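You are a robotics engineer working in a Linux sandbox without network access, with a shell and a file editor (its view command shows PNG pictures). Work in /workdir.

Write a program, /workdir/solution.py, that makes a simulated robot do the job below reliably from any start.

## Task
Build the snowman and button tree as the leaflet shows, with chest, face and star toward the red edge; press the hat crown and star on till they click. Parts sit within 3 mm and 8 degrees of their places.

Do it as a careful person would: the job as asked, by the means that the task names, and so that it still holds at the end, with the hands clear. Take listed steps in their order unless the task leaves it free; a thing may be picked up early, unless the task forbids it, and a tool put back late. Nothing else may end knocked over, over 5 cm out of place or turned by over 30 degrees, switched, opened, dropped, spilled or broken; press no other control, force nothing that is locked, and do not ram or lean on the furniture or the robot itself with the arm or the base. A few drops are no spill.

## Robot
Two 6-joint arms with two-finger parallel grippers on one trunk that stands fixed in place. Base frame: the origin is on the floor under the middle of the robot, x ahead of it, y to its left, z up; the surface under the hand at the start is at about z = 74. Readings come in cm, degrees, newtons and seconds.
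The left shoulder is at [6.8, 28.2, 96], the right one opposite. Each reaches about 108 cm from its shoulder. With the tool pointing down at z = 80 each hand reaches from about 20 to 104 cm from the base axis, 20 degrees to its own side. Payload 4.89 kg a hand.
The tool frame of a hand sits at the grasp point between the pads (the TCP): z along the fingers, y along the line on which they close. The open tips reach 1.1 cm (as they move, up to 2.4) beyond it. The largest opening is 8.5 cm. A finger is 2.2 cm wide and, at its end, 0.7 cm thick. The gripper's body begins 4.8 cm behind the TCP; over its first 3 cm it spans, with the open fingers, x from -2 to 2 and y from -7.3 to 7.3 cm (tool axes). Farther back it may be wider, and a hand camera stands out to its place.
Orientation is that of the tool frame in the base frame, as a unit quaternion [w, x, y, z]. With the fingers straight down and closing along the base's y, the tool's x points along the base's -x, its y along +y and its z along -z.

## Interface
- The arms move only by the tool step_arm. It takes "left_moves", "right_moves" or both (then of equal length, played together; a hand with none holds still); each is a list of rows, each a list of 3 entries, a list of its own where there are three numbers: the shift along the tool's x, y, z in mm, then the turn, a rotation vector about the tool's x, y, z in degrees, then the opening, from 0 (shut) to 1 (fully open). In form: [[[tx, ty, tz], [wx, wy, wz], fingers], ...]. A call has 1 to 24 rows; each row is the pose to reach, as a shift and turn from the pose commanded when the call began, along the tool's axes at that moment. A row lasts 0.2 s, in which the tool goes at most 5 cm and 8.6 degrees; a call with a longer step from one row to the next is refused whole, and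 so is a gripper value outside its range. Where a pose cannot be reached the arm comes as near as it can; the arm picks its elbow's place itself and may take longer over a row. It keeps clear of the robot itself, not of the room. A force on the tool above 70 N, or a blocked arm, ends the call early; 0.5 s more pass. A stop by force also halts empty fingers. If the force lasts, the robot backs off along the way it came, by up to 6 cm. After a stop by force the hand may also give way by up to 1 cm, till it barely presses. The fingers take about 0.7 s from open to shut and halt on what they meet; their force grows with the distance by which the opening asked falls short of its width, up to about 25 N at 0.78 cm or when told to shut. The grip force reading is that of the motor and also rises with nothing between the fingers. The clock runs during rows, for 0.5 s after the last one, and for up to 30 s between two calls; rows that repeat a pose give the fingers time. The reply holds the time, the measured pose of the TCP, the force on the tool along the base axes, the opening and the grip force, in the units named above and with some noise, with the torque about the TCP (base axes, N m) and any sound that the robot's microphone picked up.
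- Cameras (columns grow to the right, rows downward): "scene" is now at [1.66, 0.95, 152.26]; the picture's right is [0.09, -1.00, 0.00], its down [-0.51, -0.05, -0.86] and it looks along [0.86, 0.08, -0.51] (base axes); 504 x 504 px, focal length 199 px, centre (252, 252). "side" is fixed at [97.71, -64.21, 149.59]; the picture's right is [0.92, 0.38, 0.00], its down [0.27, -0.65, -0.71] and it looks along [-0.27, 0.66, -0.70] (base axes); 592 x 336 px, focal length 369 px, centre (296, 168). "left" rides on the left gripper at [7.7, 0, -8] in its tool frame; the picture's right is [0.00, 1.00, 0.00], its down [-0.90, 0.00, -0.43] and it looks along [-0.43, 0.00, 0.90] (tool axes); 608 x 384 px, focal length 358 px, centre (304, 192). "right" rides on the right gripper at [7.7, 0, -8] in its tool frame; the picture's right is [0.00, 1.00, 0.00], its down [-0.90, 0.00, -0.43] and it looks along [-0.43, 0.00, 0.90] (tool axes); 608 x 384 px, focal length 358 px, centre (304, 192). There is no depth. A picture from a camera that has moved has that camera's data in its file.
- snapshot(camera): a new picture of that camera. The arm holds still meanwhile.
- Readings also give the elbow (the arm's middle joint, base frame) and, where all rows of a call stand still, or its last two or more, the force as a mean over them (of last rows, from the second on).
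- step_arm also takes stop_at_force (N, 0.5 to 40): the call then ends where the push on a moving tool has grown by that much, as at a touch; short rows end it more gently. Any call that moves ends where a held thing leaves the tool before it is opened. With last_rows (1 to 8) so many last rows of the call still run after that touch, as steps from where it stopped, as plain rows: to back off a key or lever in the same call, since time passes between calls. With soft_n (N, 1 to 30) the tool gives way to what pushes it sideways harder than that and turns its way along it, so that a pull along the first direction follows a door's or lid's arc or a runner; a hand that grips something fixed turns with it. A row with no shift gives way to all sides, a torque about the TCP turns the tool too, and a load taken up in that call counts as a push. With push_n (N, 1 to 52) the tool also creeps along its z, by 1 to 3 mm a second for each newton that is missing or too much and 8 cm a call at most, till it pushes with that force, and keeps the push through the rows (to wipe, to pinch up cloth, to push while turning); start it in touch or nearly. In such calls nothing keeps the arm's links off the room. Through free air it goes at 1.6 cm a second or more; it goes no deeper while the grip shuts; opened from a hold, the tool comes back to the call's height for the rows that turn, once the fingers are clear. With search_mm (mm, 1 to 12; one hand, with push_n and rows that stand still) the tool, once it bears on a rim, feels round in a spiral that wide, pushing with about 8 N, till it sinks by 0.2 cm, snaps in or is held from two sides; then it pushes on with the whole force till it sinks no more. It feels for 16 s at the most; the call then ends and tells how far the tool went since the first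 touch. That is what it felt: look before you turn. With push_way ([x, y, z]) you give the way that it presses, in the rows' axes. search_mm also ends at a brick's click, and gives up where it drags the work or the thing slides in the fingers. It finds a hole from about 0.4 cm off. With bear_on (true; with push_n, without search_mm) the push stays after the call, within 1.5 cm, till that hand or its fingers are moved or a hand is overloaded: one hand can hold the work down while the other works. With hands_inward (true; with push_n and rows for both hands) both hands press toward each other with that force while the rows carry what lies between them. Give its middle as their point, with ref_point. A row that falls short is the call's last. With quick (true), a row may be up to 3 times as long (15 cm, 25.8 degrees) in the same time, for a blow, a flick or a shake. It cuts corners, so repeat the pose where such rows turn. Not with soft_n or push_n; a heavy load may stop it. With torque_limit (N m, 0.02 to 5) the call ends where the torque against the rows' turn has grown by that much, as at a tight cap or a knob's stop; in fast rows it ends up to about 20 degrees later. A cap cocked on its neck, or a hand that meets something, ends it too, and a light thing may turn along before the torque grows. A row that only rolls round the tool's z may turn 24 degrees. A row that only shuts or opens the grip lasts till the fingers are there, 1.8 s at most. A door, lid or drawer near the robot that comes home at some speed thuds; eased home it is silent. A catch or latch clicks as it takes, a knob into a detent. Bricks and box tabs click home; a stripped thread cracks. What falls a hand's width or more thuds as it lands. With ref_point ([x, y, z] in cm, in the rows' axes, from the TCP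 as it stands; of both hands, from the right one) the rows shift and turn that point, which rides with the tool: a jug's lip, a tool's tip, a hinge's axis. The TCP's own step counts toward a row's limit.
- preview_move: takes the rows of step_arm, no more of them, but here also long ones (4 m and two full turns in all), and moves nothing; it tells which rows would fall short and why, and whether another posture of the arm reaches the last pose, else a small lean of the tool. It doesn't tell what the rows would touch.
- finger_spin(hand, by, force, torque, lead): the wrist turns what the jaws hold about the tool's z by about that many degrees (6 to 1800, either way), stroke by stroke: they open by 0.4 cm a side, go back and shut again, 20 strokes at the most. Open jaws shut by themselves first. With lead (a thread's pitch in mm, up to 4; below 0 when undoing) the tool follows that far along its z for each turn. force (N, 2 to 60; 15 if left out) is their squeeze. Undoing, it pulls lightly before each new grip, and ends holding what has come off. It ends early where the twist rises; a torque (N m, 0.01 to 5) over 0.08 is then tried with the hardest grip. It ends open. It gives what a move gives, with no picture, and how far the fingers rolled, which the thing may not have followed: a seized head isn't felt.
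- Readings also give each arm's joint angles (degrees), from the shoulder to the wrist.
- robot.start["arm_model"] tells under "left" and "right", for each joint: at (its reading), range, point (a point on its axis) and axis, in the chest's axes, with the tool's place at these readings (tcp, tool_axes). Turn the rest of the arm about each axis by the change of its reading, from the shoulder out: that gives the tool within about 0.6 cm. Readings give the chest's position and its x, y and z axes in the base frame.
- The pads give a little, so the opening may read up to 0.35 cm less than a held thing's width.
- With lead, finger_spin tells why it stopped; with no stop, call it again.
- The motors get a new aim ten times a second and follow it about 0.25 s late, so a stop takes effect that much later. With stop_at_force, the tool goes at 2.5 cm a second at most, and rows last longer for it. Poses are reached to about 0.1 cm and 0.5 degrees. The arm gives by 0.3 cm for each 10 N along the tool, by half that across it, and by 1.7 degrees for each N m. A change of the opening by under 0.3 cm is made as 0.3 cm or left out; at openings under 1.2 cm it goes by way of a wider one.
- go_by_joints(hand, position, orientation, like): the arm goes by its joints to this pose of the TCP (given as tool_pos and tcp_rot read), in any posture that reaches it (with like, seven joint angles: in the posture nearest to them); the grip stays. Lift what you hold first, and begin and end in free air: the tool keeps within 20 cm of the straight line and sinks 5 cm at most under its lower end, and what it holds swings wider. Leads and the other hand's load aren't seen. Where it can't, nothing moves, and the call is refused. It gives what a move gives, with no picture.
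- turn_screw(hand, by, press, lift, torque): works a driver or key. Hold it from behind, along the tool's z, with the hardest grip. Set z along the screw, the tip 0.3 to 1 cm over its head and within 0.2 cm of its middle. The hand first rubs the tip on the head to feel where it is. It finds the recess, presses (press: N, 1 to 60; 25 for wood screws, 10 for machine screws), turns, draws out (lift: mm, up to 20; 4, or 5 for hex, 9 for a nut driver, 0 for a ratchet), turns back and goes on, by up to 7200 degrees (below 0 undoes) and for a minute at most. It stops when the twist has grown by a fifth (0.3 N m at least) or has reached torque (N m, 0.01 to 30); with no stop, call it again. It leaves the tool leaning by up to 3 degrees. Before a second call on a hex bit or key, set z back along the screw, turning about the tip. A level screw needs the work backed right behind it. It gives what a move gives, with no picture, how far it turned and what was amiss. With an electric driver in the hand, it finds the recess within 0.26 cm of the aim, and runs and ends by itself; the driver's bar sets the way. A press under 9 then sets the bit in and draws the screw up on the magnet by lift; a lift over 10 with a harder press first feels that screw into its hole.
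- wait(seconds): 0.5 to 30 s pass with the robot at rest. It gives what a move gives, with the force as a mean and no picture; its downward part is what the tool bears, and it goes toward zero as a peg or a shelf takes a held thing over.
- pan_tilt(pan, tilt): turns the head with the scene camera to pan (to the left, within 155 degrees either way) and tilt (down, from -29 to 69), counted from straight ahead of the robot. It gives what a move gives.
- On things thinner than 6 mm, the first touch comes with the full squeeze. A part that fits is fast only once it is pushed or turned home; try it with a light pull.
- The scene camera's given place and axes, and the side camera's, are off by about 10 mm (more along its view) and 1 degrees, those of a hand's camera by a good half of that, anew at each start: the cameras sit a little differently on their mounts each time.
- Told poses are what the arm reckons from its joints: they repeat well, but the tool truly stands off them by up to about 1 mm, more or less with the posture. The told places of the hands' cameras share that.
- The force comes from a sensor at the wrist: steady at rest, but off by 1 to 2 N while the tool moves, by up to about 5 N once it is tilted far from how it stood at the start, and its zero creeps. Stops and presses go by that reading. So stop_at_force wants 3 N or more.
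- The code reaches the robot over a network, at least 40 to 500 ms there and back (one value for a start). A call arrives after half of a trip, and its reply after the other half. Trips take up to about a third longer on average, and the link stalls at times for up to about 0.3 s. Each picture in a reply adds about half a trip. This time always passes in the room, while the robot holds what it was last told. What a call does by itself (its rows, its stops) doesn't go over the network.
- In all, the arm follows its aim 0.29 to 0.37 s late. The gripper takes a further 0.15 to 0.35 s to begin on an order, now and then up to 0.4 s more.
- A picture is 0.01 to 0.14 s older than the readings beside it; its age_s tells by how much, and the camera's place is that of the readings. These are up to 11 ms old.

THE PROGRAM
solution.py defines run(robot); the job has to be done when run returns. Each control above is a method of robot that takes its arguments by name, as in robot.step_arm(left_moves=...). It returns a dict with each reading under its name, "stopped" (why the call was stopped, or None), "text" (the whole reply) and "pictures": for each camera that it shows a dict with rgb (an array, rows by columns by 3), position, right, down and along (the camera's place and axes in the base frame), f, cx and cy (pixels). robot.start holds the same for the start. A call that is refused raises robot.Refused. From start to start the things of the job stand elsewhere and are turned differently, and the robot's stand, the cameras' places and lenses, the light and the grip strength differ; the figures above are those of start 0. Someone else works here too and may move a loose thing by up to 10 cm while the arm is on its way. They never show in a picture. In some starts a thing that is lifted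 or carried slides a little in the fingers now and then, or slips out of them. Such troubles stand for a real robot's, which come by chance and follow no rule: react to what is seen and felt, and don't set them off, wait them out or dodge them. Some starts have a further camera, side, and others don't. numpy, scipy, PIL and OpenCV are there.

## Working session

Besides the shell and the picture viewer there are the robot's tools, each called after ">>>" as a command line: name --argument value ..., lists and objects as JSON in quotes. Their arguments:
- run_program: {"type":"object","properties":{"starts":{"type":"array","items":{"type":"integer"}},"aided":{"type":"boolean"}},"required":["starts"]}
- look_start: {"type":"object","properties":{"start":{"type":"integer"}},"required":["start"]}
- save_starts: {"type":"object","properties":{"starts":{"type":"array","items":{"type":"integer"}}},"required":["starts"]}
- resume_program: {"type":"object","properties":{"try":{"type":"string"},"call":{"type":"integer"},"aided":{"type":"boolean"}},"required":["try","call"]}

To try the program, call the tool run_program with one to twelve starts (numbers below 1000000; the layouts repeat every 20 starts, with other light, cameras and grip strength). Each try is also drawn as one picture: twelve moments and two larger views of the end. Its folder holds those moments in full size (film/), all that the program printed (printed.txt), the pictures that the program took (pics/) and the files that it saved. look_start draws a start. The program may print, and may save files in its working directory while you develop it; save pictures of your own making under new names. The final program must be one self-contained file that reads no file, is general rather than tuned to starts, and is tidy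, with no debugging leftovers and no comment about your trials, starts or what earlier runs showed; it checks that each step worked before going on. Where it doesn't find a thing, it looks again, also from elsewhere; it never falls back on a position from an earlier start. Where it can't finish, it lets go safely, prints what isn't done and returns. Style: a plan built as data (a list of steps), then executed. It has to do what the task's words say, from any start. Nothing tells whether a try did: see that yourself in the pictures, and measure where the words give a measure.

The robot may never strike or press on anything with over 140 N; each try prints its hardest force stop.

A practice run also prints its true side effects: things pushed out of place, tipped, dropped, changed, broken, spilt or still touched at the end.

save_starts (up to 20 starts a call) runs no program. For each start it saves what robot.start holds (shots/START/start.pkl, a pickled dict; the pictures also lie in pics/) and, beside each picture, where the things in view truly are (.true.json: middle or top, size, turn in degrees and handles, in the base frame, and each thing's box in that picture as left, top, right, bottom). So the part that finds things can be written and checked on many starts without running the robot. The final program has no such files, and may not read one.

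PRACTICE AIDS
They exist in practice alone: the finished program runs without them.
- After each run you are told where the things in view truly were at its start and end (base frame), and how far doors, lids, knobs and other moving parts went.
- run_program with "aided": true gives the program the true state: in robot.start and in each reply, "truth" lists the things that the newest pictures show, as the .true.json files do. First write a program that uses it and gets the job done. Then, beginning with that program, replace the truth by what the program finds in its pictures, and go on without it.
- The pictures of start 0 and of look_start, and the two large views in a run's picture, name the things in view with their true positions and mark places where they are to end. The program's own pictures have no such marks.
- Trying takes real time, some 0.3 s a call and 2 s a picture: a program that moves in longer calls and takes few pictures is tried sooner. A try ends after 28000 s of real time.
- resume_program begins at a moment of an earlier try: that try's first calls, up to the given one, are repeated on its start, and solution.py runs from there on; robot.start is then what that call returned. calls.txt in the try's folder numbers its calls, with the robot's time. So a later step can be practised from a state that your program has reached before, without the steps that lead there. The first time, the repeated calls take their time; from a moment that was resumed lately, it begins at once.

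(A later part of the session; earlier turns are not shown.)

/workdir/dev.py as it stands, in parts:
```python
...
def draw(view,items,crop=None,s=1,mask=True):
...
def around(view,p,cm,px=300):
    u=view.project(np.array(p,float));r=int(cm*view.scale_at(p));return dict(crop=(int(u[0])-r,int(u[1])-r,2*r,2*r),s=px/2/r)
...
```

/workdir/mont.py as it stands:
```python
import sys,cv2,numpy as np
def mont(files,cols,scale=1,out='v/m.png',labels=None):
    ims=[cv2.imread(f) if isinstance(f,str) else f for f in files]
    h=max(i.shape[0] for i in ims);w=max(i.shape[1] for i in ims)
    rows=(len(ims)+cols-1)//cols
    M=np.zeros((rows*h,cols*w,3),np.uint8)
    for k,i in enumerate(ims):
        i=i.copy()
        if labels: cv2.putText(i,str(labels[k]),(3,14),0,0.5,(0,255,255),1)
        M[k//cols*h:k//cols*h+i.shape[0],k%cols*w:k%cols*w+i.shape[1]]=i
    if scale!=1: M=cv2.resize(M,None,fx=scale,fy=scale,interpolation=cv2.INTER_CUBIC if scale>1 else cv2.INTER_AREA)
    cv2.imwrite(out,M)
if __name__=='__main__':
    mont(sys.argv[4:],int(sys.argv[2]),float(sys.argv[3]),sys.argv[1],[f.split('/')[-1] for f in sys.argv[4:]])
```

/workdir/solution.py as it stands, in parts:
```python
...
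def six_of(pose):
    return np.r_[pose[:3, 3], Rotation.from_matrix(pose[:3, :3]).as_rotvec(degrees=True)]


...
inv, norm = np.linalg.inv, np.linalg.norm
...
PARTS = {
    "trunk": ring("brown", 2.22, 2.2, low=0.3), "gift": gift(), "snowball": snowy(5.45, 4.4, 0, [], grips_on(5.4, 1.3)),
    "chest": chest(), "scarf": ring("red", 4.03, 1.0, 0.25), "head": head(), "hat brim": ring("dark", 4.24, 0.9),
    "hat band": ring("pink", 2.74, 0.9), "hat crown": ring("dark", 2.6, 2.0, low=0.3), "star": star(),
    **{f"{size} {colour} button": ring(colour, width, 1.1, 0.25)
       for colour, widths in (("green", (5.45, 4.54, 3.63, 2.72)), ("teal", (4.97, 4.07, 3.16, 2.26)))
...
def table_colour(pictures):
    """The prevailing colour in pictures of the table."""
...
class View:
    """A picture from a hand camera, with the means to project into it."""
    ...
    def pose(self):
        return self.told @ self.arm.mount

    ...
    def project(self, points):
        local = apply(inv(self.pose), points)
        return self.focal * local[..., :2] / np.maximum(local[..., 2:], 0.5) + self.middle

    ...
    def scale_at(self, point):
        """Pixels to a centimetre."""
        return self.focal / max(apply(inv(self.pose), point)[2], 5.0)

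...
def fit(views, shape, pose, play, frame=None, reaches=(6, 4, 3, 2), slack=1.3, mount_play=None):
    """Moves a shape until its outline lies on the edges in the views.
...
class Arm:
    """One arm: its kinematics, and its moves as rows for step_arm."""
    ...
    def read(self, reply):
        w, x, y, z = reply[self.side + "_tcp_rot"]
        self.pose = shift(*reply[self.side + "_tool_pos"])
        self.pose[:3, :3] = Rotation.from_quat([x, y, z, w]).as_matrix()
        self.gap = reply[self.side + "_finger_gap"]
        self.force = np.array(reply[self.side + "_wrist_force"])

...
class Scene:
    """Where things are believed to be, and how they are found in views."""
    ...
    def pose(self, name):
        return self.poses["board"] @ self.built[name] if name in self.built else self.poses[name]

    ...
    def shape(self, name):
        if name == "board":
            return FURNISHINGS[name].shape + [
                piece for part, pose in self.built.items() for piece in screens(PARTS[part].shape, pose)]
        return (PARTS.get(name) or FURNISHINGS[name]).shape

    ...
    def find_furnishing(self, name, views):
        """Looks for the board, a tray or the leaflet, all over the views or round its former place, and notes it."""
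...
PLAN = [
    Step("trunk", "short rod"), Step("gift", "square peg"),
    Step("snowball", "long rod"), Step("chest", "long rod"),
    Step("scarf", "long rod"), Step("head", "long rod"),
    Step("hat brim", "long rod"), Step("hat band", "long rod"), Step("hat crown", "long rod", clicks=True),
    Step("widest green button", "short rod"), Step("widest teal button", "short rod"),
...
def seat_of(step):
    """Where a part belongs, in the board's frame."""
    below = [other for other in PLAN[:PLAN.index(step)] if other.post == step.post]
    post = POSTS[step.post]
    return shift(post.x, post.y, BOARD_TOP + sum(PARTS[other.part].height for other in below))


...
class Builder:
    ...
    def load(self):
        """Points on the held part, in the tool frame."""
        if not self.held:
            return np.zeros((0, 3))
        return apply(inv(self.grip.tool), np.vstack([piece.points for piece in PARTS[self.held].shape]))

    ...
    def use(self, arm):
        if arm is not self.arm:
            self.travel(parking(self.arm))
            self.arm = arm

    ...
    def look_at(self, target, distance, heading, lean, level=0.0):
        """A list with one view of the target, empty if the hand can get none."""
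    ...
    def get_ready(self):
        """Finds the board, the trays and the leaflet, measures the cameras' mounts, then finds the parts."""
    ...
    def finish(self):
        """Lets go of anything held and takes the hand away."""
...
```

View /workdir/runs/039_start1505/film.png

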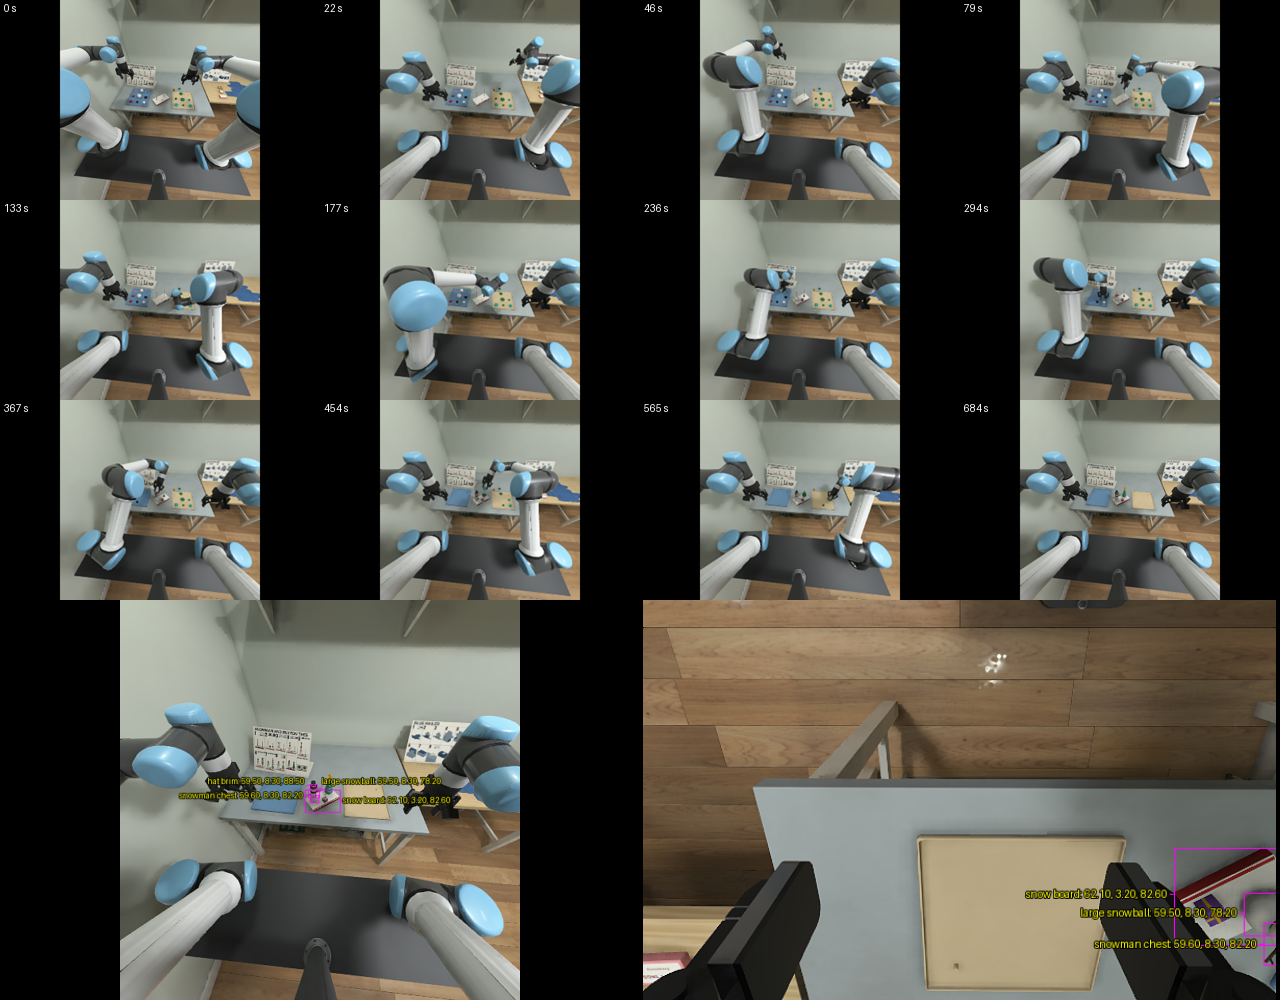

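```bash
cd /workdir && grep -n "^PLAN" -A32 solution.py; grep -n "def seat_of" -A10 solution.py; grep -n "click" solution.py; ls runs/039_start1505/pics/*.png | tail -24; cat dev.py | head -30
```

```text
1241:PLAN = [
1242-    Step("trunk", "short rod"), Step("gift", "square peg"),
1243-    Step("snowball", "long rod"), Step("chest", "long rod"),
1244-    Step("scarf", "long rod"), Step("head", "long rod"),
1245-    Step("hat brim", "long rod"), Step("hat band", "long rod"), Step("hat crown", "long rod", clicks=True),
1246-    Step("widest green button", "short rod"), Step("widest teal button", "short rod"),
1247-    Step("large green button", "short rod"), Step("large teal button", "short rod"),
1248-    Step("medium green button", "short rod"), Step("medium teal button", "short rod"),
1249-    Step("small green button", "short rod"), Step("small teal button", "short rod"),
1250-    Step("star", "short rod", clicks=True),
1251-]
1252-TABLE_HEIGHT = 74.0
1253-# How often the hands may set out for a part within one step.
1254-PATIENCE = 24
1255-# Where the hands look to get an overview: x, and y toward the hand's own side.
1256-OVERVIEW = [(72, 12), (88, 24), (72, 32), (53, 27), (56, 0)]
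1257-FAR_END = (92, 26)
1258-CLOSER_LOOKS = [(48, 12), (50, 38), (68, 40), (68, 14), (86, 8), (86, 38), (100, 20)]
1259-# Views of the board that show how a camera sits on its hand: heading toward the own side, lean, distance.
1260-CALIBRATION_VIEWS = [(0, -12, 34), (70, 20, 29), (110, -5, 33), (150, 35, 29)]
1261-
1262-
1263-class Impasse(Exception):
1264-    """The job cannot go on."""
1265-
1266-
1267-class Setback(Impasse):
1268-    """Something went wrong that another try may put right."""
1269-
1270-
1271-class Slip(Setback):
1272-    """The held part has left the fingers."""
1273-
1275:def seat_of(step):
1276-    """Where a part belongs, in the board's frame."""
1277-    below = [other for other in PLAN[:PLAN.index(step)] if other.post == step.post]
1278-    post = POSTS[step.post]
1279-    return shift(post.x, post.y, BOARD_TOP + sum(PARTS[other.part].height for other in below))
1280-
1281-
1282-def allowed_fall(step):
1283-    """How far above its place a part may be let go."""
1284-    return 0.0 if step.clicks else 0.4 if step.post == "square peg" else 3.0
1285-
653:        self.clicked = False
730:            self.clicked |= bool(re.search(r"^heard.*(snap|click)", reply["text"], re.MULTILINE))
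1240:Step = namedtuple("Step", "part post clicks", defaults=[False])
1245:    Step("hat brim", "long rod"), Step("hat band", "long rod"), Step("hat crown", "long rod", clicks=True),
1250:    Step("star", "short rod", clicks=True),
1284:    return 0.0 if step.clicks else 0.4 if step.post == "square peg" else 3.0
1699:            if not stopped or left < near or arm.clicked:
1722:            if step.clicks and not arm.clicked:
1730:        """Moves the held part down its post, and presses it on if it clicks. If wary, looks whether it met the post."""
1731:        arm, near = self.arm, 0.55 if step.clicks else 0.35
1732:        arm.clicked = False
1735:        if not arm.clicked and (caught or wary and (left > 1 or self.board_gone())):
1738:        if step.clicks:
1742:        """Presses the held part down, harder each time, until it clicks."""
1745:            if arm.clicked:
1749:        if not arm.clicked:
1751:            raise Setback(f"the {step.part} did not click")
1771:        if step.clicks:
1772:            print(f"The {name} clicked, but the pictures do not confirm how it sits.")
runs/039_start1505/pics/307_right.png
runs/039_start1505/pics/312_right.png
runs/039_start1505/pics/316_right.png
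runs/039_start1505/pics/320_right.png
runs/039_start1505/pics/322_right.png
runs/039_start1505/pics/324_right.png
runs/039_start1505/pics/329_right.png
runs/039_start1505/pics/333_right.png
runs/039_start1505/pics/337_right.png
runs/039_start1505/pics/339_right.png
runs/039_start1505/pics/341_right.png
runs/039_start1505/pics/346_right.png
runs/039_start1505/pics/350_right.png
runs/039_start1505/pics/354_right.png
runs/039_start1505/pics/357_left.png
runs/039_start1505/pics/359_left.png
runs/039_start1505/pics/364_left.png
runs/039_start1505/pics/368_left.png
runs/039_start1505/pics/372_left.png
runs/039_start1505/pics/375_right.png
runs/039_start1505/pics/377_right.png
runs/039_start1505/pics/382_right.png
runs/039_start1505/pics/386_right.png
runs/039_start1505/pics/393_right.png
import glob,pickle,time,sys
exec(''.join(open(f).read() for f in sorted(glob.glob('/workdir/src/*.py'))))
from mont import mont
DEBUG=None;BOARD=FURNISHINGS["board"].shape
np.set_printoptions(precision=2,suppress=True,linewidth=170)
class FR: pass
fr=FR();fr.start=pickle.load(open('/workdir/shots/0/start.pkl','rb'))
def draw(view,items,crop=None,s=1,mask=True):
    im=np.clip(view.rgb[...,::-1]*125,0,255).astype(np.uint8)
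    if mask: im[(cv2.morphologyEx(view.free.astype(np.uint8),cv2.MORPH_GRADIENT,np.ones((2,2),np.uint8))>0)]=(255,0,255)
    x,y,w,h=crop or (0,0,608,384)
    im=cv2.warpAffine(im,np.array([[s,0,-x*s+(s-1)/2],[0,s,-y*s+(s-1)/2]],float),(int(w*s),int(h*s)),flags=cv2.INTER_CUBIC)
    for shape,pose in items:
        for c,p,n in outline(view,shape,pose):
            for u in view.project(apply(pose,p)):
                cv2.circle(im,(int(((u[0]-x+.5)*s-.5)*8),int(((u[1]-y+.5)*s-.5)*8)),6,(0,255,255),-1,cv2.LINE_AA,3)
    return im
def around(view,p,cm,px=300):
    u=view.project(np.array(p,float));r=int(cm*view.scale_at(p));return dict(crop=(int(u[0])-r,int(u[1])-r,2*r,2*r),s=px/2/r)
def calibrated(f):
    L,T=pickle.load(open(f,'rb'));b=T['snow board'];B=shift(*b['centre'][:2],74)@turn(Z,b['yaw']);out=[]
    for side in('right','left'):
        a=Arm(fr,side);V=[(t,View(p,a)) for t,s,p in L if s==side];P=B
        for k in range(2):
            F=fit([v for t,v in V if t in('survey','board')],BOARD,P,[2,2,.3,0,0,5],reaches=(16,12,8,6,4,3,2) if k==0 else (3,2,2),mount_play=[.7,.7,1.2,.7,.7,.7]);P=F.pose
        for t,v in V: v.uncover()
        print(side,six_of(inv(B)@P)[[0,1,2,5]],six_of(a.mount),round(F.support,2));out+=V
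    return out,T
```

```bash
cd /workdir && cat > meas2.py <<'EOF'
from dev import *
import json
from PIL import Image
def pic(f):
    d=json.load(open(f[:-4]+'.json'));d=d.get('camera',d) if isinstance(d.get('camera'),dict) else d;d['rgb']=np.array(Image.open(f).convert('RGB'));return d
seat=lambda n:seat_of([s for s in PLAN if s.part==n][0])
for r in sys.argv[1:]:
    F=[f for f in sorted(glob.glob(r+'/pics/*.png')) if f.endswith(('left.png','right.png')) and not f.split('/')[-1].startswith('000')]
    arms={s:Arm(fr,s) for s in('left','right')};side=lambda f:'left' if f.endswith('left.png') else 'right'
    for s,a in arms.items(): a.table_colour=table_colour([pic(f)['rgb'] for f in F[:12] if side(f)==s][:5]);a.gap=8.5
    V=[View(pic(f),arms[side(f)]) for f in F[:20]];S=Scene(74.);S.find_furnishing('board',V[:12])
    for s,a in arms.items():
        f=fit([v for v in V if v.arm is a],S.shape('board'),S.poses['board'],[2,2,.1,0,0,5],reaches=(16,12,8,6,4,3,2,2),mount_play=[.7,.7,1.2,.7,.7,.7])
    B=f.pose;C=[]
    for f in F[-50:]:
        v=View(pic(f),arms[side(f)]);p=(B@seat('hat crown'))[:3,3];u=v.project(p)
        if not(30<u[0]<578 and 30<u[1]<354) or not v.free[int(u[1]),int(u[0])]: continue
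        d=p-v.told[:3,3];el=np.degrees(np.arcsin(-d[2]/norm(d)))
        C.append((el,norm(d),f,v,p))
    C.sort(key=lambda c:c[0]+c[1])
    ims=[]
    for el,d,f,v,p in C[:4]:
        print(f,round(el),round(d,1))
        items=[(PARTS[n].shape,B@seat(n)) for n in('hat brim','hat band','hat crown')]
        ims.append(np.vstack([draw(v,[],mask=False,**around(v,p,3,320))[:318,:318],draw(v,items,mask=False,**around(v,p,3,320))[:318,:318]]))
    if ims: cv2.imwrite('v/crown_'+r[-4:]+'.png',np.hstack(ims))
EOF
python meas2.py runs/039_start1505 runs/039_start1501; sed -n 1690,1790p solution.py
```

```text
runs/039_start1505/pics/286_right.png 63 14.1
runs/039_start1505/pics/303_right.png 72 14.4
runs/039_start1505/pics/233_left.png 61 25.8
runs/039_start1505/pics/252_right.png 72 15.4
runs/039_start1501/pics/259_right.png 52 18.7
runs/039_start1501/pics/344_right.png 54 19.9
runs/039_start1501/pics/410_right.png 42 31.9
runs/039_start1501/pics/327_right.png 56 17.9
        arm = self.arm
        above = shift(z=depth + 1.2) @ tool
        self.travel(above)
        self.check(arm.rest_at(above))
        calm = arm.force
        for force in (7, 7, 10, 10, 13):
            stopped = arm.slide(shift(z=0.05) @ tool, 0.5, stop_at_force=force)
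            self.check_grip(stopped)
            left = arm.pose[2, 3] - tool[2, 3]
            if not stopped or left < near or arm.clicked:
                break
            arm.rest_at(shift(z=left - 0.2) @ tool)
            push = (arm.force - calm)[:2]
            tool = shift(*(0.07 * push / max(norm(push), 1))) @ tool
            arm.slide(shift(z=left + 0.5) @ tool)
        return tool, left

    def board_gone(self):
        """Whether the board has been moved away from under the held part."""
        view = self.snap()
        self.cover_load(view)
        found = self.scene.refit("board", [view])
        return found.points > 20 and found.support < 0.7

    def fit_on(self, step, wary):
        """Puts the held part on its post and lets go. A part that slips there may still drop into place."""
        arm, scene = self.arm, self.scene
        place = self.aim_at(step)
        depth = scene.table + POSTS[step.post].top - place.part[2, 3] - place.short
        try:
            self.bring_home(step, place.tool, depth, wary)
        except Slip:
            if step.clicks and not arm.clicked:
                raise
            print(f"The {step.part} slipped out of the fingers over its post.")
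            del scene.poses[step.part]
        scene.built[step.part] = inv(scene.poses["board"]) @ place.part
        self.let_go(step.part)

    def bring_home(self, step, tool, depth, wary):
        """Moves the held part down its post, and presses it on if it clicks. If wary, looks whether it met the post."""
        arm, near = self.arm, 0.55 if step.clicks else 0.35
        arm.clicked = False
        tool, left = self.lower(tool, depth, near)
        caught = left > max(near, depth - 2)
        if not arm.clicked and (caught or wary and (left > 1 or self.board_gone())):
            self.check(arm.slide(shift(z=depth + 1.2) @ tool))
            raise Setback(f"the {step.part} did not go down its post")
        if step.clicks:
            self.press(step, shift(z=max(left - 0.2, 0)) @ tool)

    def press(self, step, tool):
        """Presses the held part down, harder each time, until it clicks."""
        arm = self.arm
        for force in (12, 20, 28, 38):
            if arm.clicked:
                break
            stopped = arm.slide(shift(z=-force / 30 - 0.1) @ tool, 0.15, stop_at_force=force)
            self.check_grip(stopped)
        if not arm.clicked:
            self.check(arm.slide(shift(z=3) @ tool, 0.5, stop_at_force=5))
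            raise Setback(f"the {step.part} did not click")
        arm.slide(shift(z=0.05) @ tool)

    def verify(self, step):
        """Looks whether the part sits in its place; if not, it counts as loose again."""
        scene, name, part = self.scene, step.part, PARTS[step.part]
        heading, misplaced = heading_of(self.arm.aim), None
        for turned, lean in ((0, -5), (70, 5), (-70, 20)):
            for view in self.look_at(middle_of(name, scene.pose(name)), 25, heading + turned, lean, scene.table + 21):
                if scene.track("board", [view]) is False:
                    self.find_board(heading)
                seat = scene.pose(name)
                for yaw in range(0, max(part.period, 1), 20):
                    found = fit([view], part.shape, seat @ turn(Z, yaw), [0.08, 0.08, 0.5, 0, 0, 8 * bool(part.period)],
                                None, (8, 5, 3, 2), 1.6)
                    *_, high, _, _, twist = six_of(inv(seat) @ found.pose)
                    if found.support > 0.5 and abs(high) < 0.6 and abs(wrap(twist, part.period or 360)) < 5:
                        return
                    if found.support > (misplaced.support if misplaced else 0.7):
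                        misplaced = found
        if step.clicks:
            print(f"The {name} clicked, but the pictures do not confirm how it sits.")
            return
        scene.drop(name, misplaced.pose if misplaced else scene.pose(name))
        del scene.built[name]
        raise Setback(f"the {name} does not sit as it should")

    def set_aside(self):
        """Frees the hand, if it holds a part."""
        if self.held:
            self.put_down(aside(self.scene, self.held, self.arm.pose @ inv(self.grip.tool)))

    def build(self, step):
        """Carries out one step of the plan until the part is seen in its place."""
        self.spoilt, self.patience, refused = [], PATIENCE, 0
        for _ in range(10):
            try:
                if self.held and (self.held != step.part or refused >= 2):
                    self.set_aside()
                if step.part not in self.scene.built:
```

View /workdir/v/crown_1505.png

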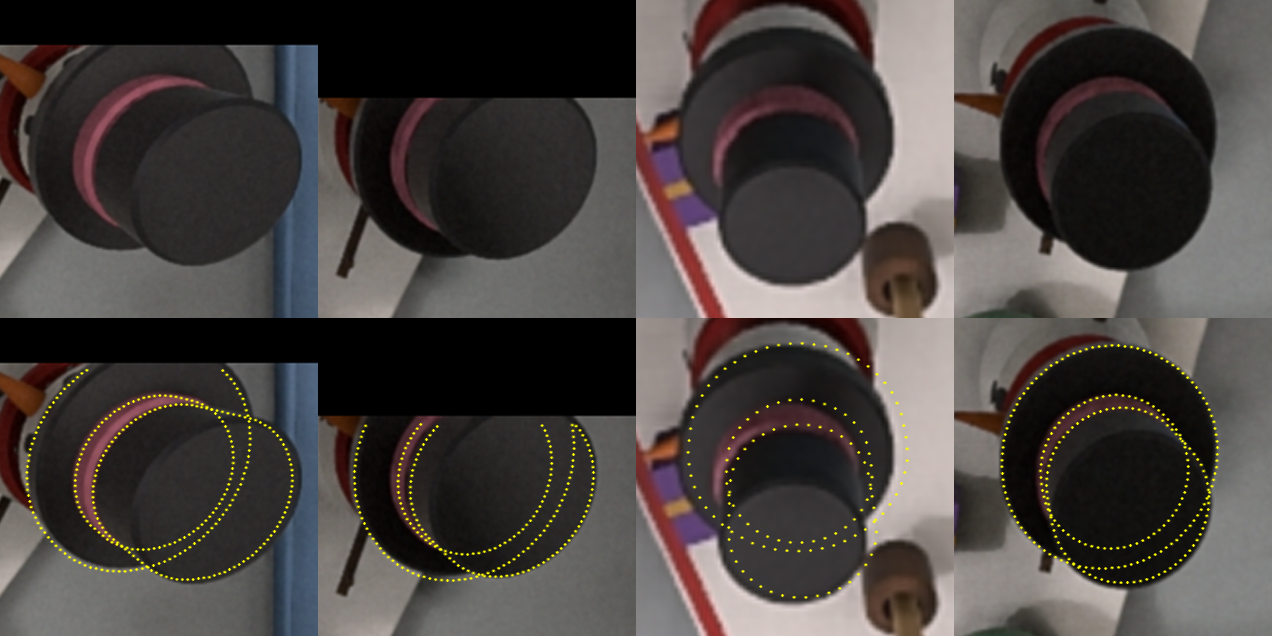

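View /workdir/v/crown_1501.png

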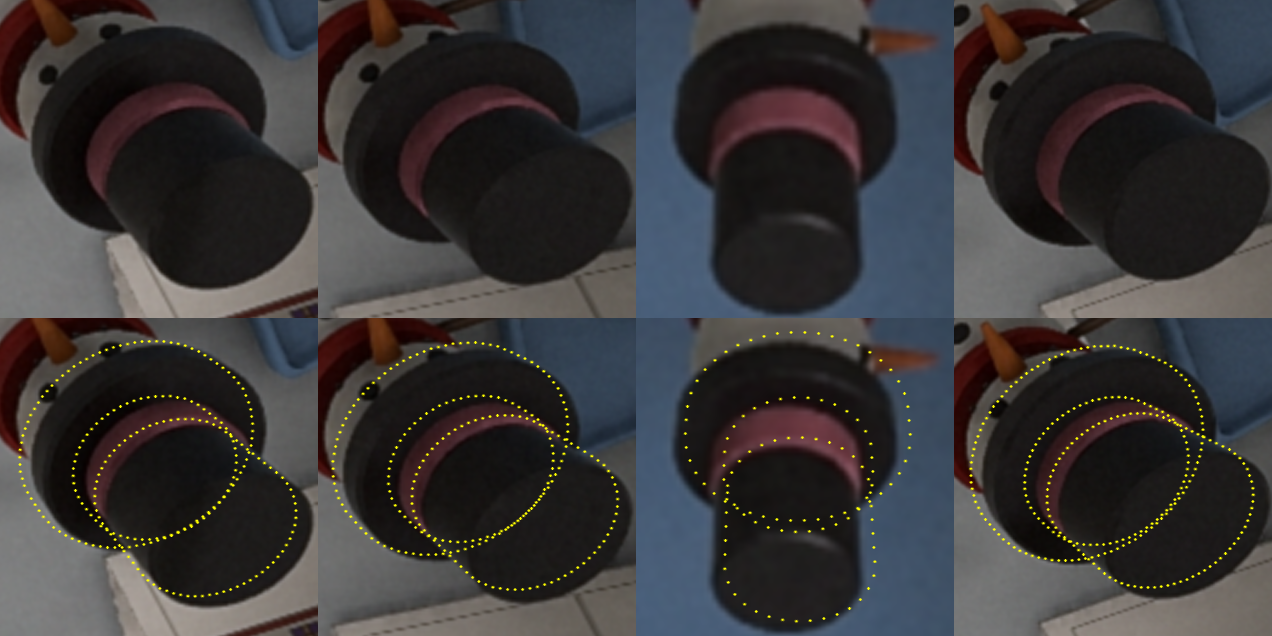

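```bash
cd /workdir && sed -n 636,860p solution.py
```

```text
def wrist_of(tool):
    return tool[..., :3, 3] - HAND_LENGTH * tool[..., :3, 2]


class Arm:
    """One arm: its kinematics, and its moves as rows for step_arm."""

    def __init__(self, robot, side):
        self.robot, self.side = robot, side
        model = robot.start["arm_model"][side]
        self.base = np.add(robot.start["chest position"], model["point"][0])
        self.sign = model["axis"][0][2]
        self.limits = np.delete(model["range"], 2, axis=0) + [6, -6]
        self.mount = np.eye(4)
        self.table_colour = np.full(3, 125.0)
        self.opening = FULL_GAP
        self.clicked = False
        self.blocked_at = []
        self.read(robot.start)
        self.aim = self.pose

    def read(self, reply):
        w, x, y, z = reply[self.side + "_tcp_rot"]
        self.pose = shift(*reply[self.side + "_tool_pos"])
        self.pose[:3, :3] = Rotation.from_quat([x, y, z, w]).as_matrix()
        self.gap = reply[self.side + "_finger_gap"]
        self.force = np.array(reply[self.side + "_wrist_force"])

    def joints(self, pose):
        """The joint angles for tool poses, elbow up; NaN where the arm cannot reach."""
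        wrist = wrist_of(pose) - self.base
        span = np.hypot(wrist[..., 0], wrist[..., 1])
        with np.errstate(invalid="ignore"):
            azimuth = np.arctan2(wrist[..., 1], wrist[..., 0]) - np.arcsin(self.sign * WRIST_SIDE / span)
            m = turn(Z, -np.degrees(azimuth)) @ pose @ turn(Y, 180)
            pitch = np.arctan2(m[..., 0, 2], m[..., 2, 2])
            side = np.arcsin(np.clip(m[..., 1, 2], -1, 1))
            roll = np.arctan2(m[..., 1, 0], m[..., 1, 1])
            out = np.sqrt(span ** 2 - WRIST_SIDE ** 2) - WRIST_LINK * np.cos(pitch)
            up = wrist[..., 2] + WRIST_LINK * np.sin(pitch)
            elbow = np.arccos((out ** 2 + up ** 2 - UPPER_ARM ** 2 - FOREARM ** 2) / (2 * UPPER_ARM * FOREARM))
        shoulder = np.arctan2(out, up) - np.arctan2(FOREARM * np.sin(elbow), UPPER_ARM + FOREARM * np.cos(elbow))
        return np.degrees(np.stack([self.sign * azimuth, shoulder, elbow, shoulder + elbow - pitch,
                                    np.pi / 2 + self.sign * side, -self.sign * roll], -1))

    def links(self, q):
        """The poses of the elbow, the wrist's three joints and the tool."""
        elbow = shift(*self.base) @ turn(Z, self.sign * q[..., 0]) @ turn(Y, q[..., 1]) @ shift(z=UPPER_ARM)
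        first = elbow @ turn(Y, q[..., 2]) @ shift(z=FOREARM) @ turn(Y, -q[..., 3])
        second = first @ shift(y=self.sign * WRIST_SIDE) @ turn(X, self.sign * (90 - q[..., 4]))
        third = second @ shift(WRIST_LINK) @ turn(Y, 180) @ turn(Z, self.sign * q[..., 5])
        return elbow, first, second, third, third @ shift(z=HAND_LENGTH)

    def strain(self, pose):
        """How awkward tool poses are for the arm: 0 at ease, infinite out of reach."""
        q = self.joints(pose)
        within = np.all((q > self.limits[:, 0]) & (q < self.limits[:, 1]), -1)
        within &= (q[..., 2] > 16) & (abs(q[..., 4] - 90) < 68)
        awkward = np.maximum(40 - q[..., 2], 0) / 24 + np.maximum(abs(q[..., 4] - 90) - 45, 0) / 23
        for point in (pose[..., :3, 3], wrist_of(pose)):
            within &= norm(point[..., :2] - [PARKED_AT, PARKED_AT * self.sign], axis=-1) > PARKED_CLEARANCE
        awkward += sum(2 * (norm(wrist_of(pose) - wrist_of(other), axis=-1) < 15) for other in self.blocked_at)
        return np.where(within, awkward, np.inf)

    def swing(self, start, end):
        """Tool poses from start to end with every joint turning evenly."""
        a, b = self.joints(start), self.joints(end)
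        dense = self.links(a + np.linspace(0, 1, 200)[:, None] * (b - a))[-1]
        steps = inv(dense[:-1]) @ dense[1:]
        size = np.maximum(norm(steps[:, :3, 3], axis=1) / ROW_SHIFT,
                          np.degrees(Rotation.from_matrix(steps[:, :3, :3]).magnitude()) / ROW_TURN)
        gone = np.r_[0, np.cumsum(size + 1e-9)]
        marks = np.interp(np.linspace(0, gone[-1], int(gone[-1]) + 2)[1:], gone, np.linspace(0, 1, 200))
        return list(self.links(a + marks[:, None] * (b - a))[-1])

    @staticmethod
    def line(start, end, step=ROW_SHIFT):
        """Tool poses along the straight line from start to end."""
        six = six_of(inv(start) @ end)
        count = int(max(norm(six[:3]) / step, norm(six[3:]) / ROW_TURN)) + 1
        return [start @ nudge(six * k / count) for k in range(1, count + 1)]

    def follow(self, poses, **options):
        """Plays tool poses row by row. Gives why the move was stopped, or None."""
        calls = -(-len(poses) // ROWS_A_CALL)
        for chunk in np.array_split(np.array(poses), calls):
            sixes = [six_of(inv(self.aim) @ pose) for pose in chunk]
            rows = [[(10 * six[:3]).tolist(), six[3:].tolist(), self.opening / FULL_GAP] for six in sixes]
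            try:
                reply = self.robot.step_arm(**{self.side + "_moves": rows}, **options)
            except self.robot.Refused as refusal:
                return f"was refused a move ({refusal})"
            self.read(reply)
            self.clicked |= bool(re.search(r"^heard.*(snap|click)", reply["text"], re.MULTILINE))
            self.aim = self.pose if reply["stopped"] else chunk[-1]
            distance, angle = apart(self.aim, self.pose)
            if reply["stopped"] or distance > 1.5 or angle > 5:
                return reply["stopped"] or "fell short"
        return None

    def true_up(self):
        """Counts further rows from where the hand rests in free air, so that errors do not add up."""
        self.aim = self.pose

    def slide(self, end, step=ROW_SHIFT, **options):
        return self.follow(self.line(self.aim, end, step) + [end], **options)

    def rest_at(self, pose):
        """Goes to a pose close by and stays, so that the force is read as a mean."""
        return self.follow([pose] * 4)

    def open_to(self, gap):
        self.opening = float(np.clip(gap, 0, FULL_GAP))
        return self.follow([self.aim])

# ---------------------------------------------------------------- the scene

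WORK_AREA = np.array([[30.0, -60.0], [120.0, 60.0]])
# A wall stands to the left: the arm keeps within this bound at first, then within so far of the blue tray's middle.
LEFT_BOUND, TRAY_TO_BOUND = 53.0, 29.5
FLOORS = {"board": BOARD_TOP, "blue tray": TRAY_FLOOR, "tan tray": TRAY_FLOOR}
LEAFLET_FOOT = box((1, 9, 17), np.arange(-18, 19, 6), [0])
CELL, MAP_CORNER, MAP_SIZE = 0.2, np.array([0.0, -90.0]), (750, 900)


def grid(xs, ys, z, yaws):
    x, y, yaw = np.array(list(product(xs, ys, yaws))).T
    return shift(x, y, z) @ turn(Z, yaw)


def screens(shape, pose):
    """The solids of a shape in another frame, without their colours: they only hide things."""
    solids = [piece for piece in shape if piece.faces is not None]
    return [Piece(None, apply(pose, piece.points), piece.faces @ inv(pose)) for piece in solids]


def middle_of(name, pose):
    return apply(pose, (0, 0, PARTS[name].height / 2))


def toppled(name, pose):
    return name in FALLS and tilt_of(pose) > 20


def sureness(found):
    return found.support * found.points / (found.points + 4)


class Scene:
    """Where things are believed to be, and how they are found in views."""

    def __init__(self, table):
        self.table = table
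        self.left_bound = LEFT_BOUND
        self.poses = {}
        self.built = {}
        self.fallen = set()
        self.missed = {name: [] for name in PARTS}

    def pose(self, name):
        return self.poses["board"] @ self.built[name] if name in self.built else self.poses[name]

    def parts(self):
        return [name for name in PARTS if name in self.built and "board" in self.poses or name in self.poses]

    def ground(self, point):
        """The height of what a loose part rests on there."""
        tops = [self.pose(name)[2, 3] + PARTS[name].height for name in self.built
                if norm(self.pose(name)[:2, 3] - point[:2]) < 1.2]
        if tops:
            return max(tops)
        floors = [rise for name, rise in FLOORS.items() if name in self.poses and self.covers(name, point)]
        return self.table + max(floors, default=0)

    def covers(self, name, points):
        """Which of the points lie over the board or over a tray."""
        return np.all(abs(apply(inv(self.poses[name]), points)[..., :2]) < FURNISHINGS[name].bulk[0].max(0)[:2], -1)

    def forget(self, name):
        """Notes that a loose part is not where it was believed to be."""
        self.missed[name].append(middle_of(name, self.poses.pop(name)))

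    def drop(self, name, pose):
        """Notes that a part is loose near this pose, and may have toppled."""
        self.poses[name] = pose
        if name in FALLS:
            self.fallen.add(name)

    def shape(self, name):
        if name == "board":
            return FURNISHINGS[name].shape + [
                piece for part, pose in self.built.items() for piece in screens(PARTS[part].shape, pose)]
        return (PARTS.get(name) or FURNISHINGS[name]).shape

    def unexplained(self, view, sought):
        """The pixels that show neither the fingers, the leaflet nor a known part other than those sought."""
        covered = np.zeros(view.free.shape, np.uint8)
        for name in self.parts() + ["leaflet"] * ("leaflet" in self.poses):
            if name not in sought:
                for piece in self.shape(name):
                    fill(covered, view.project(apply(self.pose(name), piece.points)), 1)
        return view.free & (covered == 0)

    def find_furnishing(self, name, views):
        """Looks for the board, a tray or the leaflet, all over the views or round its former place, and notes it."""
        patch, (first, last) = FURNISHINGS[name].patch, FURNISHINGS[name].yaws
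        coarse = grid(*[np.arange(*span, 3.0) for span in WORK_AREA.T], self.table, np.arange(first, last, 9))
        if name in self.poses:
            coarse = coarse[norm(coarse[:, :2, 3] - self.poses[name][:2, 3], axis=1) < 14]
        elif name == "leaflet":
            for other in set(FLOORS) & set(self.poses):
                coarse = coarse[~self.covers(other, apply(coarse, LEAFLET_FOOT)).any(1)]
        scores, rated = scan(views, patch, coarse, 1.8), []
        for _ in range(3):
            rough = coarse[np.argmax(scores)]
            scores[norm(coarse[:, :2, 3] - rough[:2, 3], axis=1) < 5] = -1
            for twin in FURNISHINGS[name].twins:
                fine = rough @ grid(np.arange(-3, 3.1, 0.6), np.arange(-3, 3.1, 0.6), 0, np.arange(-10, 11, 2) + twin)
                contrast = scan(views, patch, fine, 0.8)
                found = fit(views, self.shape(name), fine[np.argmax(contrast)], [2, 2, 0, 0, 0, 5],
                            reaches=(14, 10, 7, 5, 4), slack=4)
                rated.append((contrast.max() * found.support, found))
        rating, best = max(rated, key=lambda item: item[0])
        if rating > 0.06 and best.support > 0.5:
```

```bash
cd /workdir && sed -n 1286,1470p solution.py; sed -n 1790,1821p solution.py
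```

```text
def heading_of(tool):
    """Where the hand's body leans to."""
    return yaw_of(tool @ turn(Z, 90)) - 90 + 180 * (tool[2, 0] < 0)


class Builder:
    def __init__(self, robot):
        self.robot = robot
        self.arms = [Arm(robot, "right"), Arm(robot, "left")]
        self.scene = Scene(TABLE_HEIGHT)
        self.held, self.grip = None, None
        self.spoilt, self.patience = [], 0

    # ------------------------------------------------------------ moving and looking

    def load(self):
        """Points on the held part, in the tool frame."""
        if not self.held:
            return np.zeros((0, 3))
        return apply(inv(self.grip.tool), np.vstack([piece.points for piece in PARTS[self.held].shape]))

    def lost_grip(self, stopped):
        return bool(self.held) and (self.arm.gap < 0.6 * self.grip.width or "left the tool" in (stopped or ""))

    def check(self, stopped):
        """Raises a setback if the held part is gone or the move was stopped."""
        self.check_grip(stopped)
        if stopped:
            raise Setback(f"the {self.arm.side} arm {stopped.split(';')[0]}")

    def check_grip(self, stopped):
        """Raises a setback if the held part is gone. It is then first looked for right below the hand."""
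        if self.lost_grip(stopped):
            name, self.held = self.held, None
            pose = self.arm.pose @ inv(self.grip.tool)
            self.scene.drop(name, shift(z=self.scene.ground(pose[:3, 3]) - pose[2, 3]) @ pose)
            self.arm.open_to(self.grip.width + 1.2)
            raise Slip(f"the {name} slipped out of the fingers")

    def use(self, arm):
        if arm is not self.arm:
            self.travel(parking(self.arm))
            self.arm = arm

    def path_to(self, goal, low=False):
        gap = self.grip.width if self.held else self.arm.opening
        return plan_path(self.scene, self.arm, goal, gap, self.load(), low)

    def travel(self, goal, low=False):
        path = self.path_to(goal, low)
        if path is None:
            raise Setback(f"the {self.arm.side} arm has no free way")
        self.go_along(path)

    def go_along(self, path):
        start, stopped = self.arm.aim, self.arm.follow(path)
        if stopped and not self.lost_grip(stopped):
            self.retrace([start] + path)
        self.arm.true_up()
        self.check(stopped)

    def retrace(self, path):
        """Backs off along a path on which the arm was stopped, and keeps it farther from the wall if that was near."""
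        arm = self.arm
        arm.blocked_at.append(arm.pose)
        leftmost = arm.links(arm.joints(arm.pose))[1][1, 3] + LINK_RADIUS
        if leftmost > self.scene.left_bound - 3:
            self.scene.left_bound = leftmost - 3
        reached = np.argmin([distance + angle / 2 for distance, angle in (apart(arm.pose, pose) for pose in path)])
        for pose in path[max(reached - 2, 0):reached][::-1]:
            arm.slide(pose)
        if len(arm.blocked_at) > 3:
            raise Impasse(f"the {arm.side} arm keeps being stopped")

    def rise(self, height):
        self.check(self.arm.slide(shift(z=height) @ self.arm.aim))

    def snap(self):
        return View(self.robot.snapshot(camera=self.arm.side)["pictures"][self.arm.side], self.arm)

    def look_at(self, target, distance, heading, lean, level=0.0):
        """A list with one view of the target, empty if the hand can get none."""
        if not self.held:
            self.arm.opening = FULL_GAP
        tool = plan_view(self.scene, self.arm, np.array(target, float), distance, heading, lean, level, self.load())
        path = tool is not None and self.path_to(tool)
        if not path:
            return []
        self.go_along(path)
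        return [self.snap()]

    def look_over(self, spots, distance, heading, lean):
        """Views of spots of the table on the side of the hand in use."""
        side, table = -self.arm.sign, self.scene.table
        level = 0 if "leaflet" in self.scene.poses else table + 30
        return [view for x, y in spots
                for view in self.look_at((x, y * side, table), distance, heading * side, lean, level)]

    # ------------------------------------------------------------ finding things

    def get_ready(self):
        """Finds the board, the trays and the leaflet, measures the cameras' mounts, then finds the parts."""
        scene, views = self.scene, []
        for arm in self.arms:
            self.arm = arm
            self.rise(max(scene.table + 32 - arm.aim[2, 3], 0.5))
        for arm in self.arms:
            self.use(arm)
            overview = self.look_over(OVERVIEW, 42, 0, 15)
            arm.table_colour = table_colour([view.raw for view in overview])
            for view in overview:
                view.develop()
            views += overview + self.look_over([FAR_END], 50, 160, 35)
        for name in FURNISHINGS:
            scene.find_furnishing(name, views)
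        for arm in self.arms[::-1]:
            if len(scene.poses) < len(FURNISHINGS):
                self.use(arm)
                views += self.look_over(CLOSER_LOOKS[:5], 42, 90, 20)
                for name in [name for name in FURNISHINGS if name not in scene.poses]:
                    scene.find_furnishing(name, views)
        if "board" not in scene.poses:
            raise Setback("the board is nowhere to be seen")
        if "blue tray" in scene.poses:
            scene.left_bound = max(scene.poses["blue tray"][1, 3] + TRAY_TO_BOUND, LEFT_BOUND)
        boards = [self.calibrate(arm, views) for arm in sorted(self.arms, key=lambda arm: arm is not self.arm)]
        scene.table = np.mean([pose[2, 3] for pose in boards])
        scene.poses["board"] = boards[-1]
        for name, pose in scene.poses.items():
            pose[2, 3] = scene.table
            scene.track(name, views)
        scene.find_parts(list(PARTS), views)

    def calibrate(self, arm, earlier):
        """Fits the camera's mount to views of the board from several sides. Gives the board's pose."""
        self.use(arm)
        scene = self.scene
        for attempt in range(3):
            views = [view for view in earlier if view.arm is arm and attempt == 0]
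            for heading, lean, distance in CALIBRATION_VIEWS:
                views += self.look_at(apply(scene.poses["board"], (0, 0, 5)), distance,
                                      -arm.sign * (heading - 25 * attempt), lean, scene.table + 21)
            found = fit(views, scene.shape("board"), scene.poses["board"], [2, 2, 0.1, 0, 0, 5],
                        reaches=(16, 12, 8, 6, 4, 3, 2, 2), mount_play=[0.7, 0.7, 1.2, 0.7, 0.7, 0.7])
            newest = fit(views[-1:], scene.shape("board"), found.pose, [0] * 6, reaches=(3,), slack=2)
            if found.support > 0.82 and newest.support > 0.6:
                for view in earlier:
                    view.uncover()
                return found.pose
            arm.mount = np.eye(4)
            scene.find_furnishing("board", views[-1:])
        raise Setback(f"the {arm.side} camera does not agree with itself about the board")

    def search(self, name):
        """Looks for a part near where it was missed, then all over the table, and renews what else shows."""
        scene = self.scene
        near = (scene.missed[name] or [self.arm.pose[:3, 3]])[-1]
        sides = sorted(self.arms, key=lambda arm: near[1] * arm.sign - 8 * (arm is self.arm))
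        rounds = [(sides[0], [(near[0], -near[1] * sides[0].sign)], 38, 120, 25)]
        rounds += [(arm, OVERVIEW, 42, 0, 15) for arm in sides]
        rounds += [(arm, [spot], 32, 100, 20) for arm in sides for spot in CLOSER_LOOKS]
        for arm, *how in rounds:
            self.use(arm)
            views = self.look_over(*how)
            for other in FURNISHINGS:
                if views and other != "leaflet" and scene.track(other, views) is False:
                    scene.find_furnishing(other, views)
            if name in scene.find_parts([part for part in PARTS if part not in scene.built], views):
                return
        raise Impasse(f"the {name} is nowhere to be seen")

    def inspect(self, name, heading):
        """Measures a loose part from close by. Tells whether it lay where it was believed to be."""
        scene = self.scene
        centre, best, found = middle_of(name, scene.poses[name]), 0.55, None
        for turned, lean in ((0, 33), (60, 12)):
            for view in self.look_at(centre, 19, heading + turned, lean):
                sure, pose = scene.sight(name, view, centre, 2.5, view.free)
                unmoved = scene.settle(name, [view], scene.poses[name])
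                if sureness(unmoved) > sure + 0.1:
                    sure, pose = sureness(unmoved), unmoved.pose
                if sure > best:
                    best, found = sure, scene.face_front(name, [view], pose)
                if step.part not in self.scene.built:
                    if not self.held:
                        refused = 0
                        self.fetch(step.part, self.goals(step), allowed_fall(step))
                    self.fit_on(step, wary=refused == 0)
                self.verify(step)
                return
            except Setback as setback:
                refused += 1
                print(f"{step.part}: {setback}; trying again")
        raise Setback(f"the {step.part} is not in its place")

    def finish(self):
        """Lets go of anything held and takes the hand away."""
        for action in (self.set_aside, lambda: self.travel(parking(self.arm))):
            try:
                action()
            except Impasse as impasse:
                print("While clearing up:", impasse)


def run(robot):
    builder = Builder(robot)
    try:
        builder.get_ready()
        for step in PLAN:
            builder.build(step)
        print("The snowman and the tree are built.")
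    except Impasse as impasse:
        missing = [step.part for step in PLAN if step.part not in builder.scene.built]
        print(f"Stopped because {impasse}. Not in place: {', '.join(missing)}.")
    builder.finish()
```

```bash
cd /workdir && cat > mkinspect.py <<'EOF'
import pickle
s=pickle.load(open('shots/0/start.pkl','rb'))
import json,numpy as np
am=json.loads(json.dumps(s['arm_model'],default=lambda o:np.asarray(o).tolist()))
src=open('final_039.py').read()
src+='''

def run(robot):
    if "arm_model" not in robot.start:
        robot.start["arm_model"] = %r
    b = Builder(robot)
    scene = b.scene
    scene.built = {st.part: seat_of(st) for st in PLAN}
    scene.find_parts = lambda *a: []
    b.get_ready()
    print("board", six_of(scene.poses["board"]).round(2), "table", scene.table)
    for name, group in (("hat crown", ("hat brim", "hat band", "hat crown")), ("star", ("small green button", "small teal button", "star"))):
        target = scene.pose(name)[:3, 3]
        b.use(b.arms[0] if target[1] < scene.poses["board"][1, 3] else b.arms[1])
        for k, heading in enumerate((0, 90, 180, 270)):
            try:
                views = b.look_at(target, 22, heading, -52)
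            except Setback as e:
                print(e)
                continue
            for v in views:
                d = target - v.told[:3, 3]
                u = v.project(target)
                r = int(4.2 * v.scale_at(target))
                out = []
                for n in group:
                    seat = scene.pose(n)
                    g = fit([v], PARTS[n].shape, seat, [.3, .3, .5, 0, 0, 8 * bool(PARTS[n].period)], None, (8, 5, 3, 2), 1.6)
                    out.append((n, six_of(inv(seat) @ g.pose)[[0, 1, 2, 5]].round(2).tolist(), round(g.support, 2)))
                print(name, heading, "elev", round(np.degrees(np.arcsin(-d[2] / norm(d)))), "px/cm", round(v.scale_at(target), 1), out)
                s = 240 / r
                im = np.clip(v.rgb[..., ::-1] * 140, 0, 255).astype(np.uint8)
                im = cv2.warpAffine(im, np.array([[s, 0, 240 - u[0] * s], [0, s, 240 - u[1] * s]]), (480, 480), flags=cv2.INTER_CUBIC)
                cv2.imwrite(f"level_{name.replace(' ', '_')}_{heading}.png", im)
    b.finish()
''' % (am,)
open('solution.py','w').write(src)
EOF
python mkinspect.py && python -m py_compile solution.py && echo ok; tail -2 runs/039_start1509/calls.txt; grep -n "def plan_view" -A32 final_039.py
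```

```text
ok
432 864.5 s step_arm
433 867.8 s step_arm
1196:def plan_view(scene, arm, target, distance, heading, lean, level=0.0, load=np.zeros((0, 3))):
1197-    """A free tool pose from which the camera looks at the target, as near as may be to the one asked for."""
1198-    heights = scene.terrain(1.0)
1199-    farther, turned, leaned = np.array(list(product((0, -4, 5, 11), range(-180, 180, 15), range(-48, 25, 8)))).T
1200-    tools = facing(heading + turned, np.clip(lean + leaned, -20, 45))
1201-    eyes = tools @ CAMERA
1202-    tools[:, :3, 3] = target - (distance + farther)[:, None] * eyes[:, :3, 2] - eyes[:, :3, 3]
1203-    costs = abs(farther) / 6 + abs(turned) / 90 + abs(leaned) / 25 + 0.5 * arm.strain(tools)
1204-    costs += 0.3 * arm.strain(raised(tools, scene.table + TRAVEL_LEVEL)) + np.where(tools[:, 2, 3] < level, np.inf, 0)
1205-    for k in np.argsort(costs):
1206-        if np.isfinite(costs[k]) and room(arm, heights, tools[k], arm.opening, load) > 1.5:
1207-            return tools[k]
1208-    return None
1209-
1210-
1211-def plan_path(scene, arm, goal, gap, load, low):
1212-    """Tool poses to the goal: straight if it is near, else up, across and down. None if there is no way.
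1213-
1214-    With low, the hand stays close over the table where it has plenty of room there.
1215-    """
1216-    distance, angle = apart(arm.aim, goal)
1217-    if distance < 9 and angle < 30:
1218-        heights, path = scene.terrain(0.3), arm.line(arm.aim, goal, 2.0)
1219-        if all(room(arm, heights, pose, gap, load) > 0.5 for pose in path):
1220-            return path + [goal]
1221-    levels = [LIFT_LEVEL, LIFT_LEVEL + 5] * low + [TRAVEL_LEVEL + rise for rise in (0, 4, 8, 14)]
1222-    for level in levels:
1223-        heights, ends = scene.terrain(1.5 if level >= TRAVEL_LEVEL else 3), []
1224-        for pose in (arm.aim, goal):
1225-            higher = raised(pose, scene.table + level - np.arange(40))
1226-            ends.append(next((up for up, cost in zip(higher, arm.strain(higher)) if np.isfinite(cost)), pose))
1227-        if np.isnan(arm.joints(np.array(ends))).any():
1228-            continue
```

```bash
cd /workdir && sed -i 's/^src=open(.final_039.py.).read()/src=open("final_039.py").read().replace("np.clip(lean + leaned, -20, 45)","np.clip(lean + leaned, -56, 45)")/' mkinspect.py && python mkinspect.py && grep -n "lean + leaned" solution.py && python -m py_compile solution.py && echo ok
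```

```text
1200:    tools = facing(heading + turned, np.clip(lean + leaned, -56, 45))
ok
```

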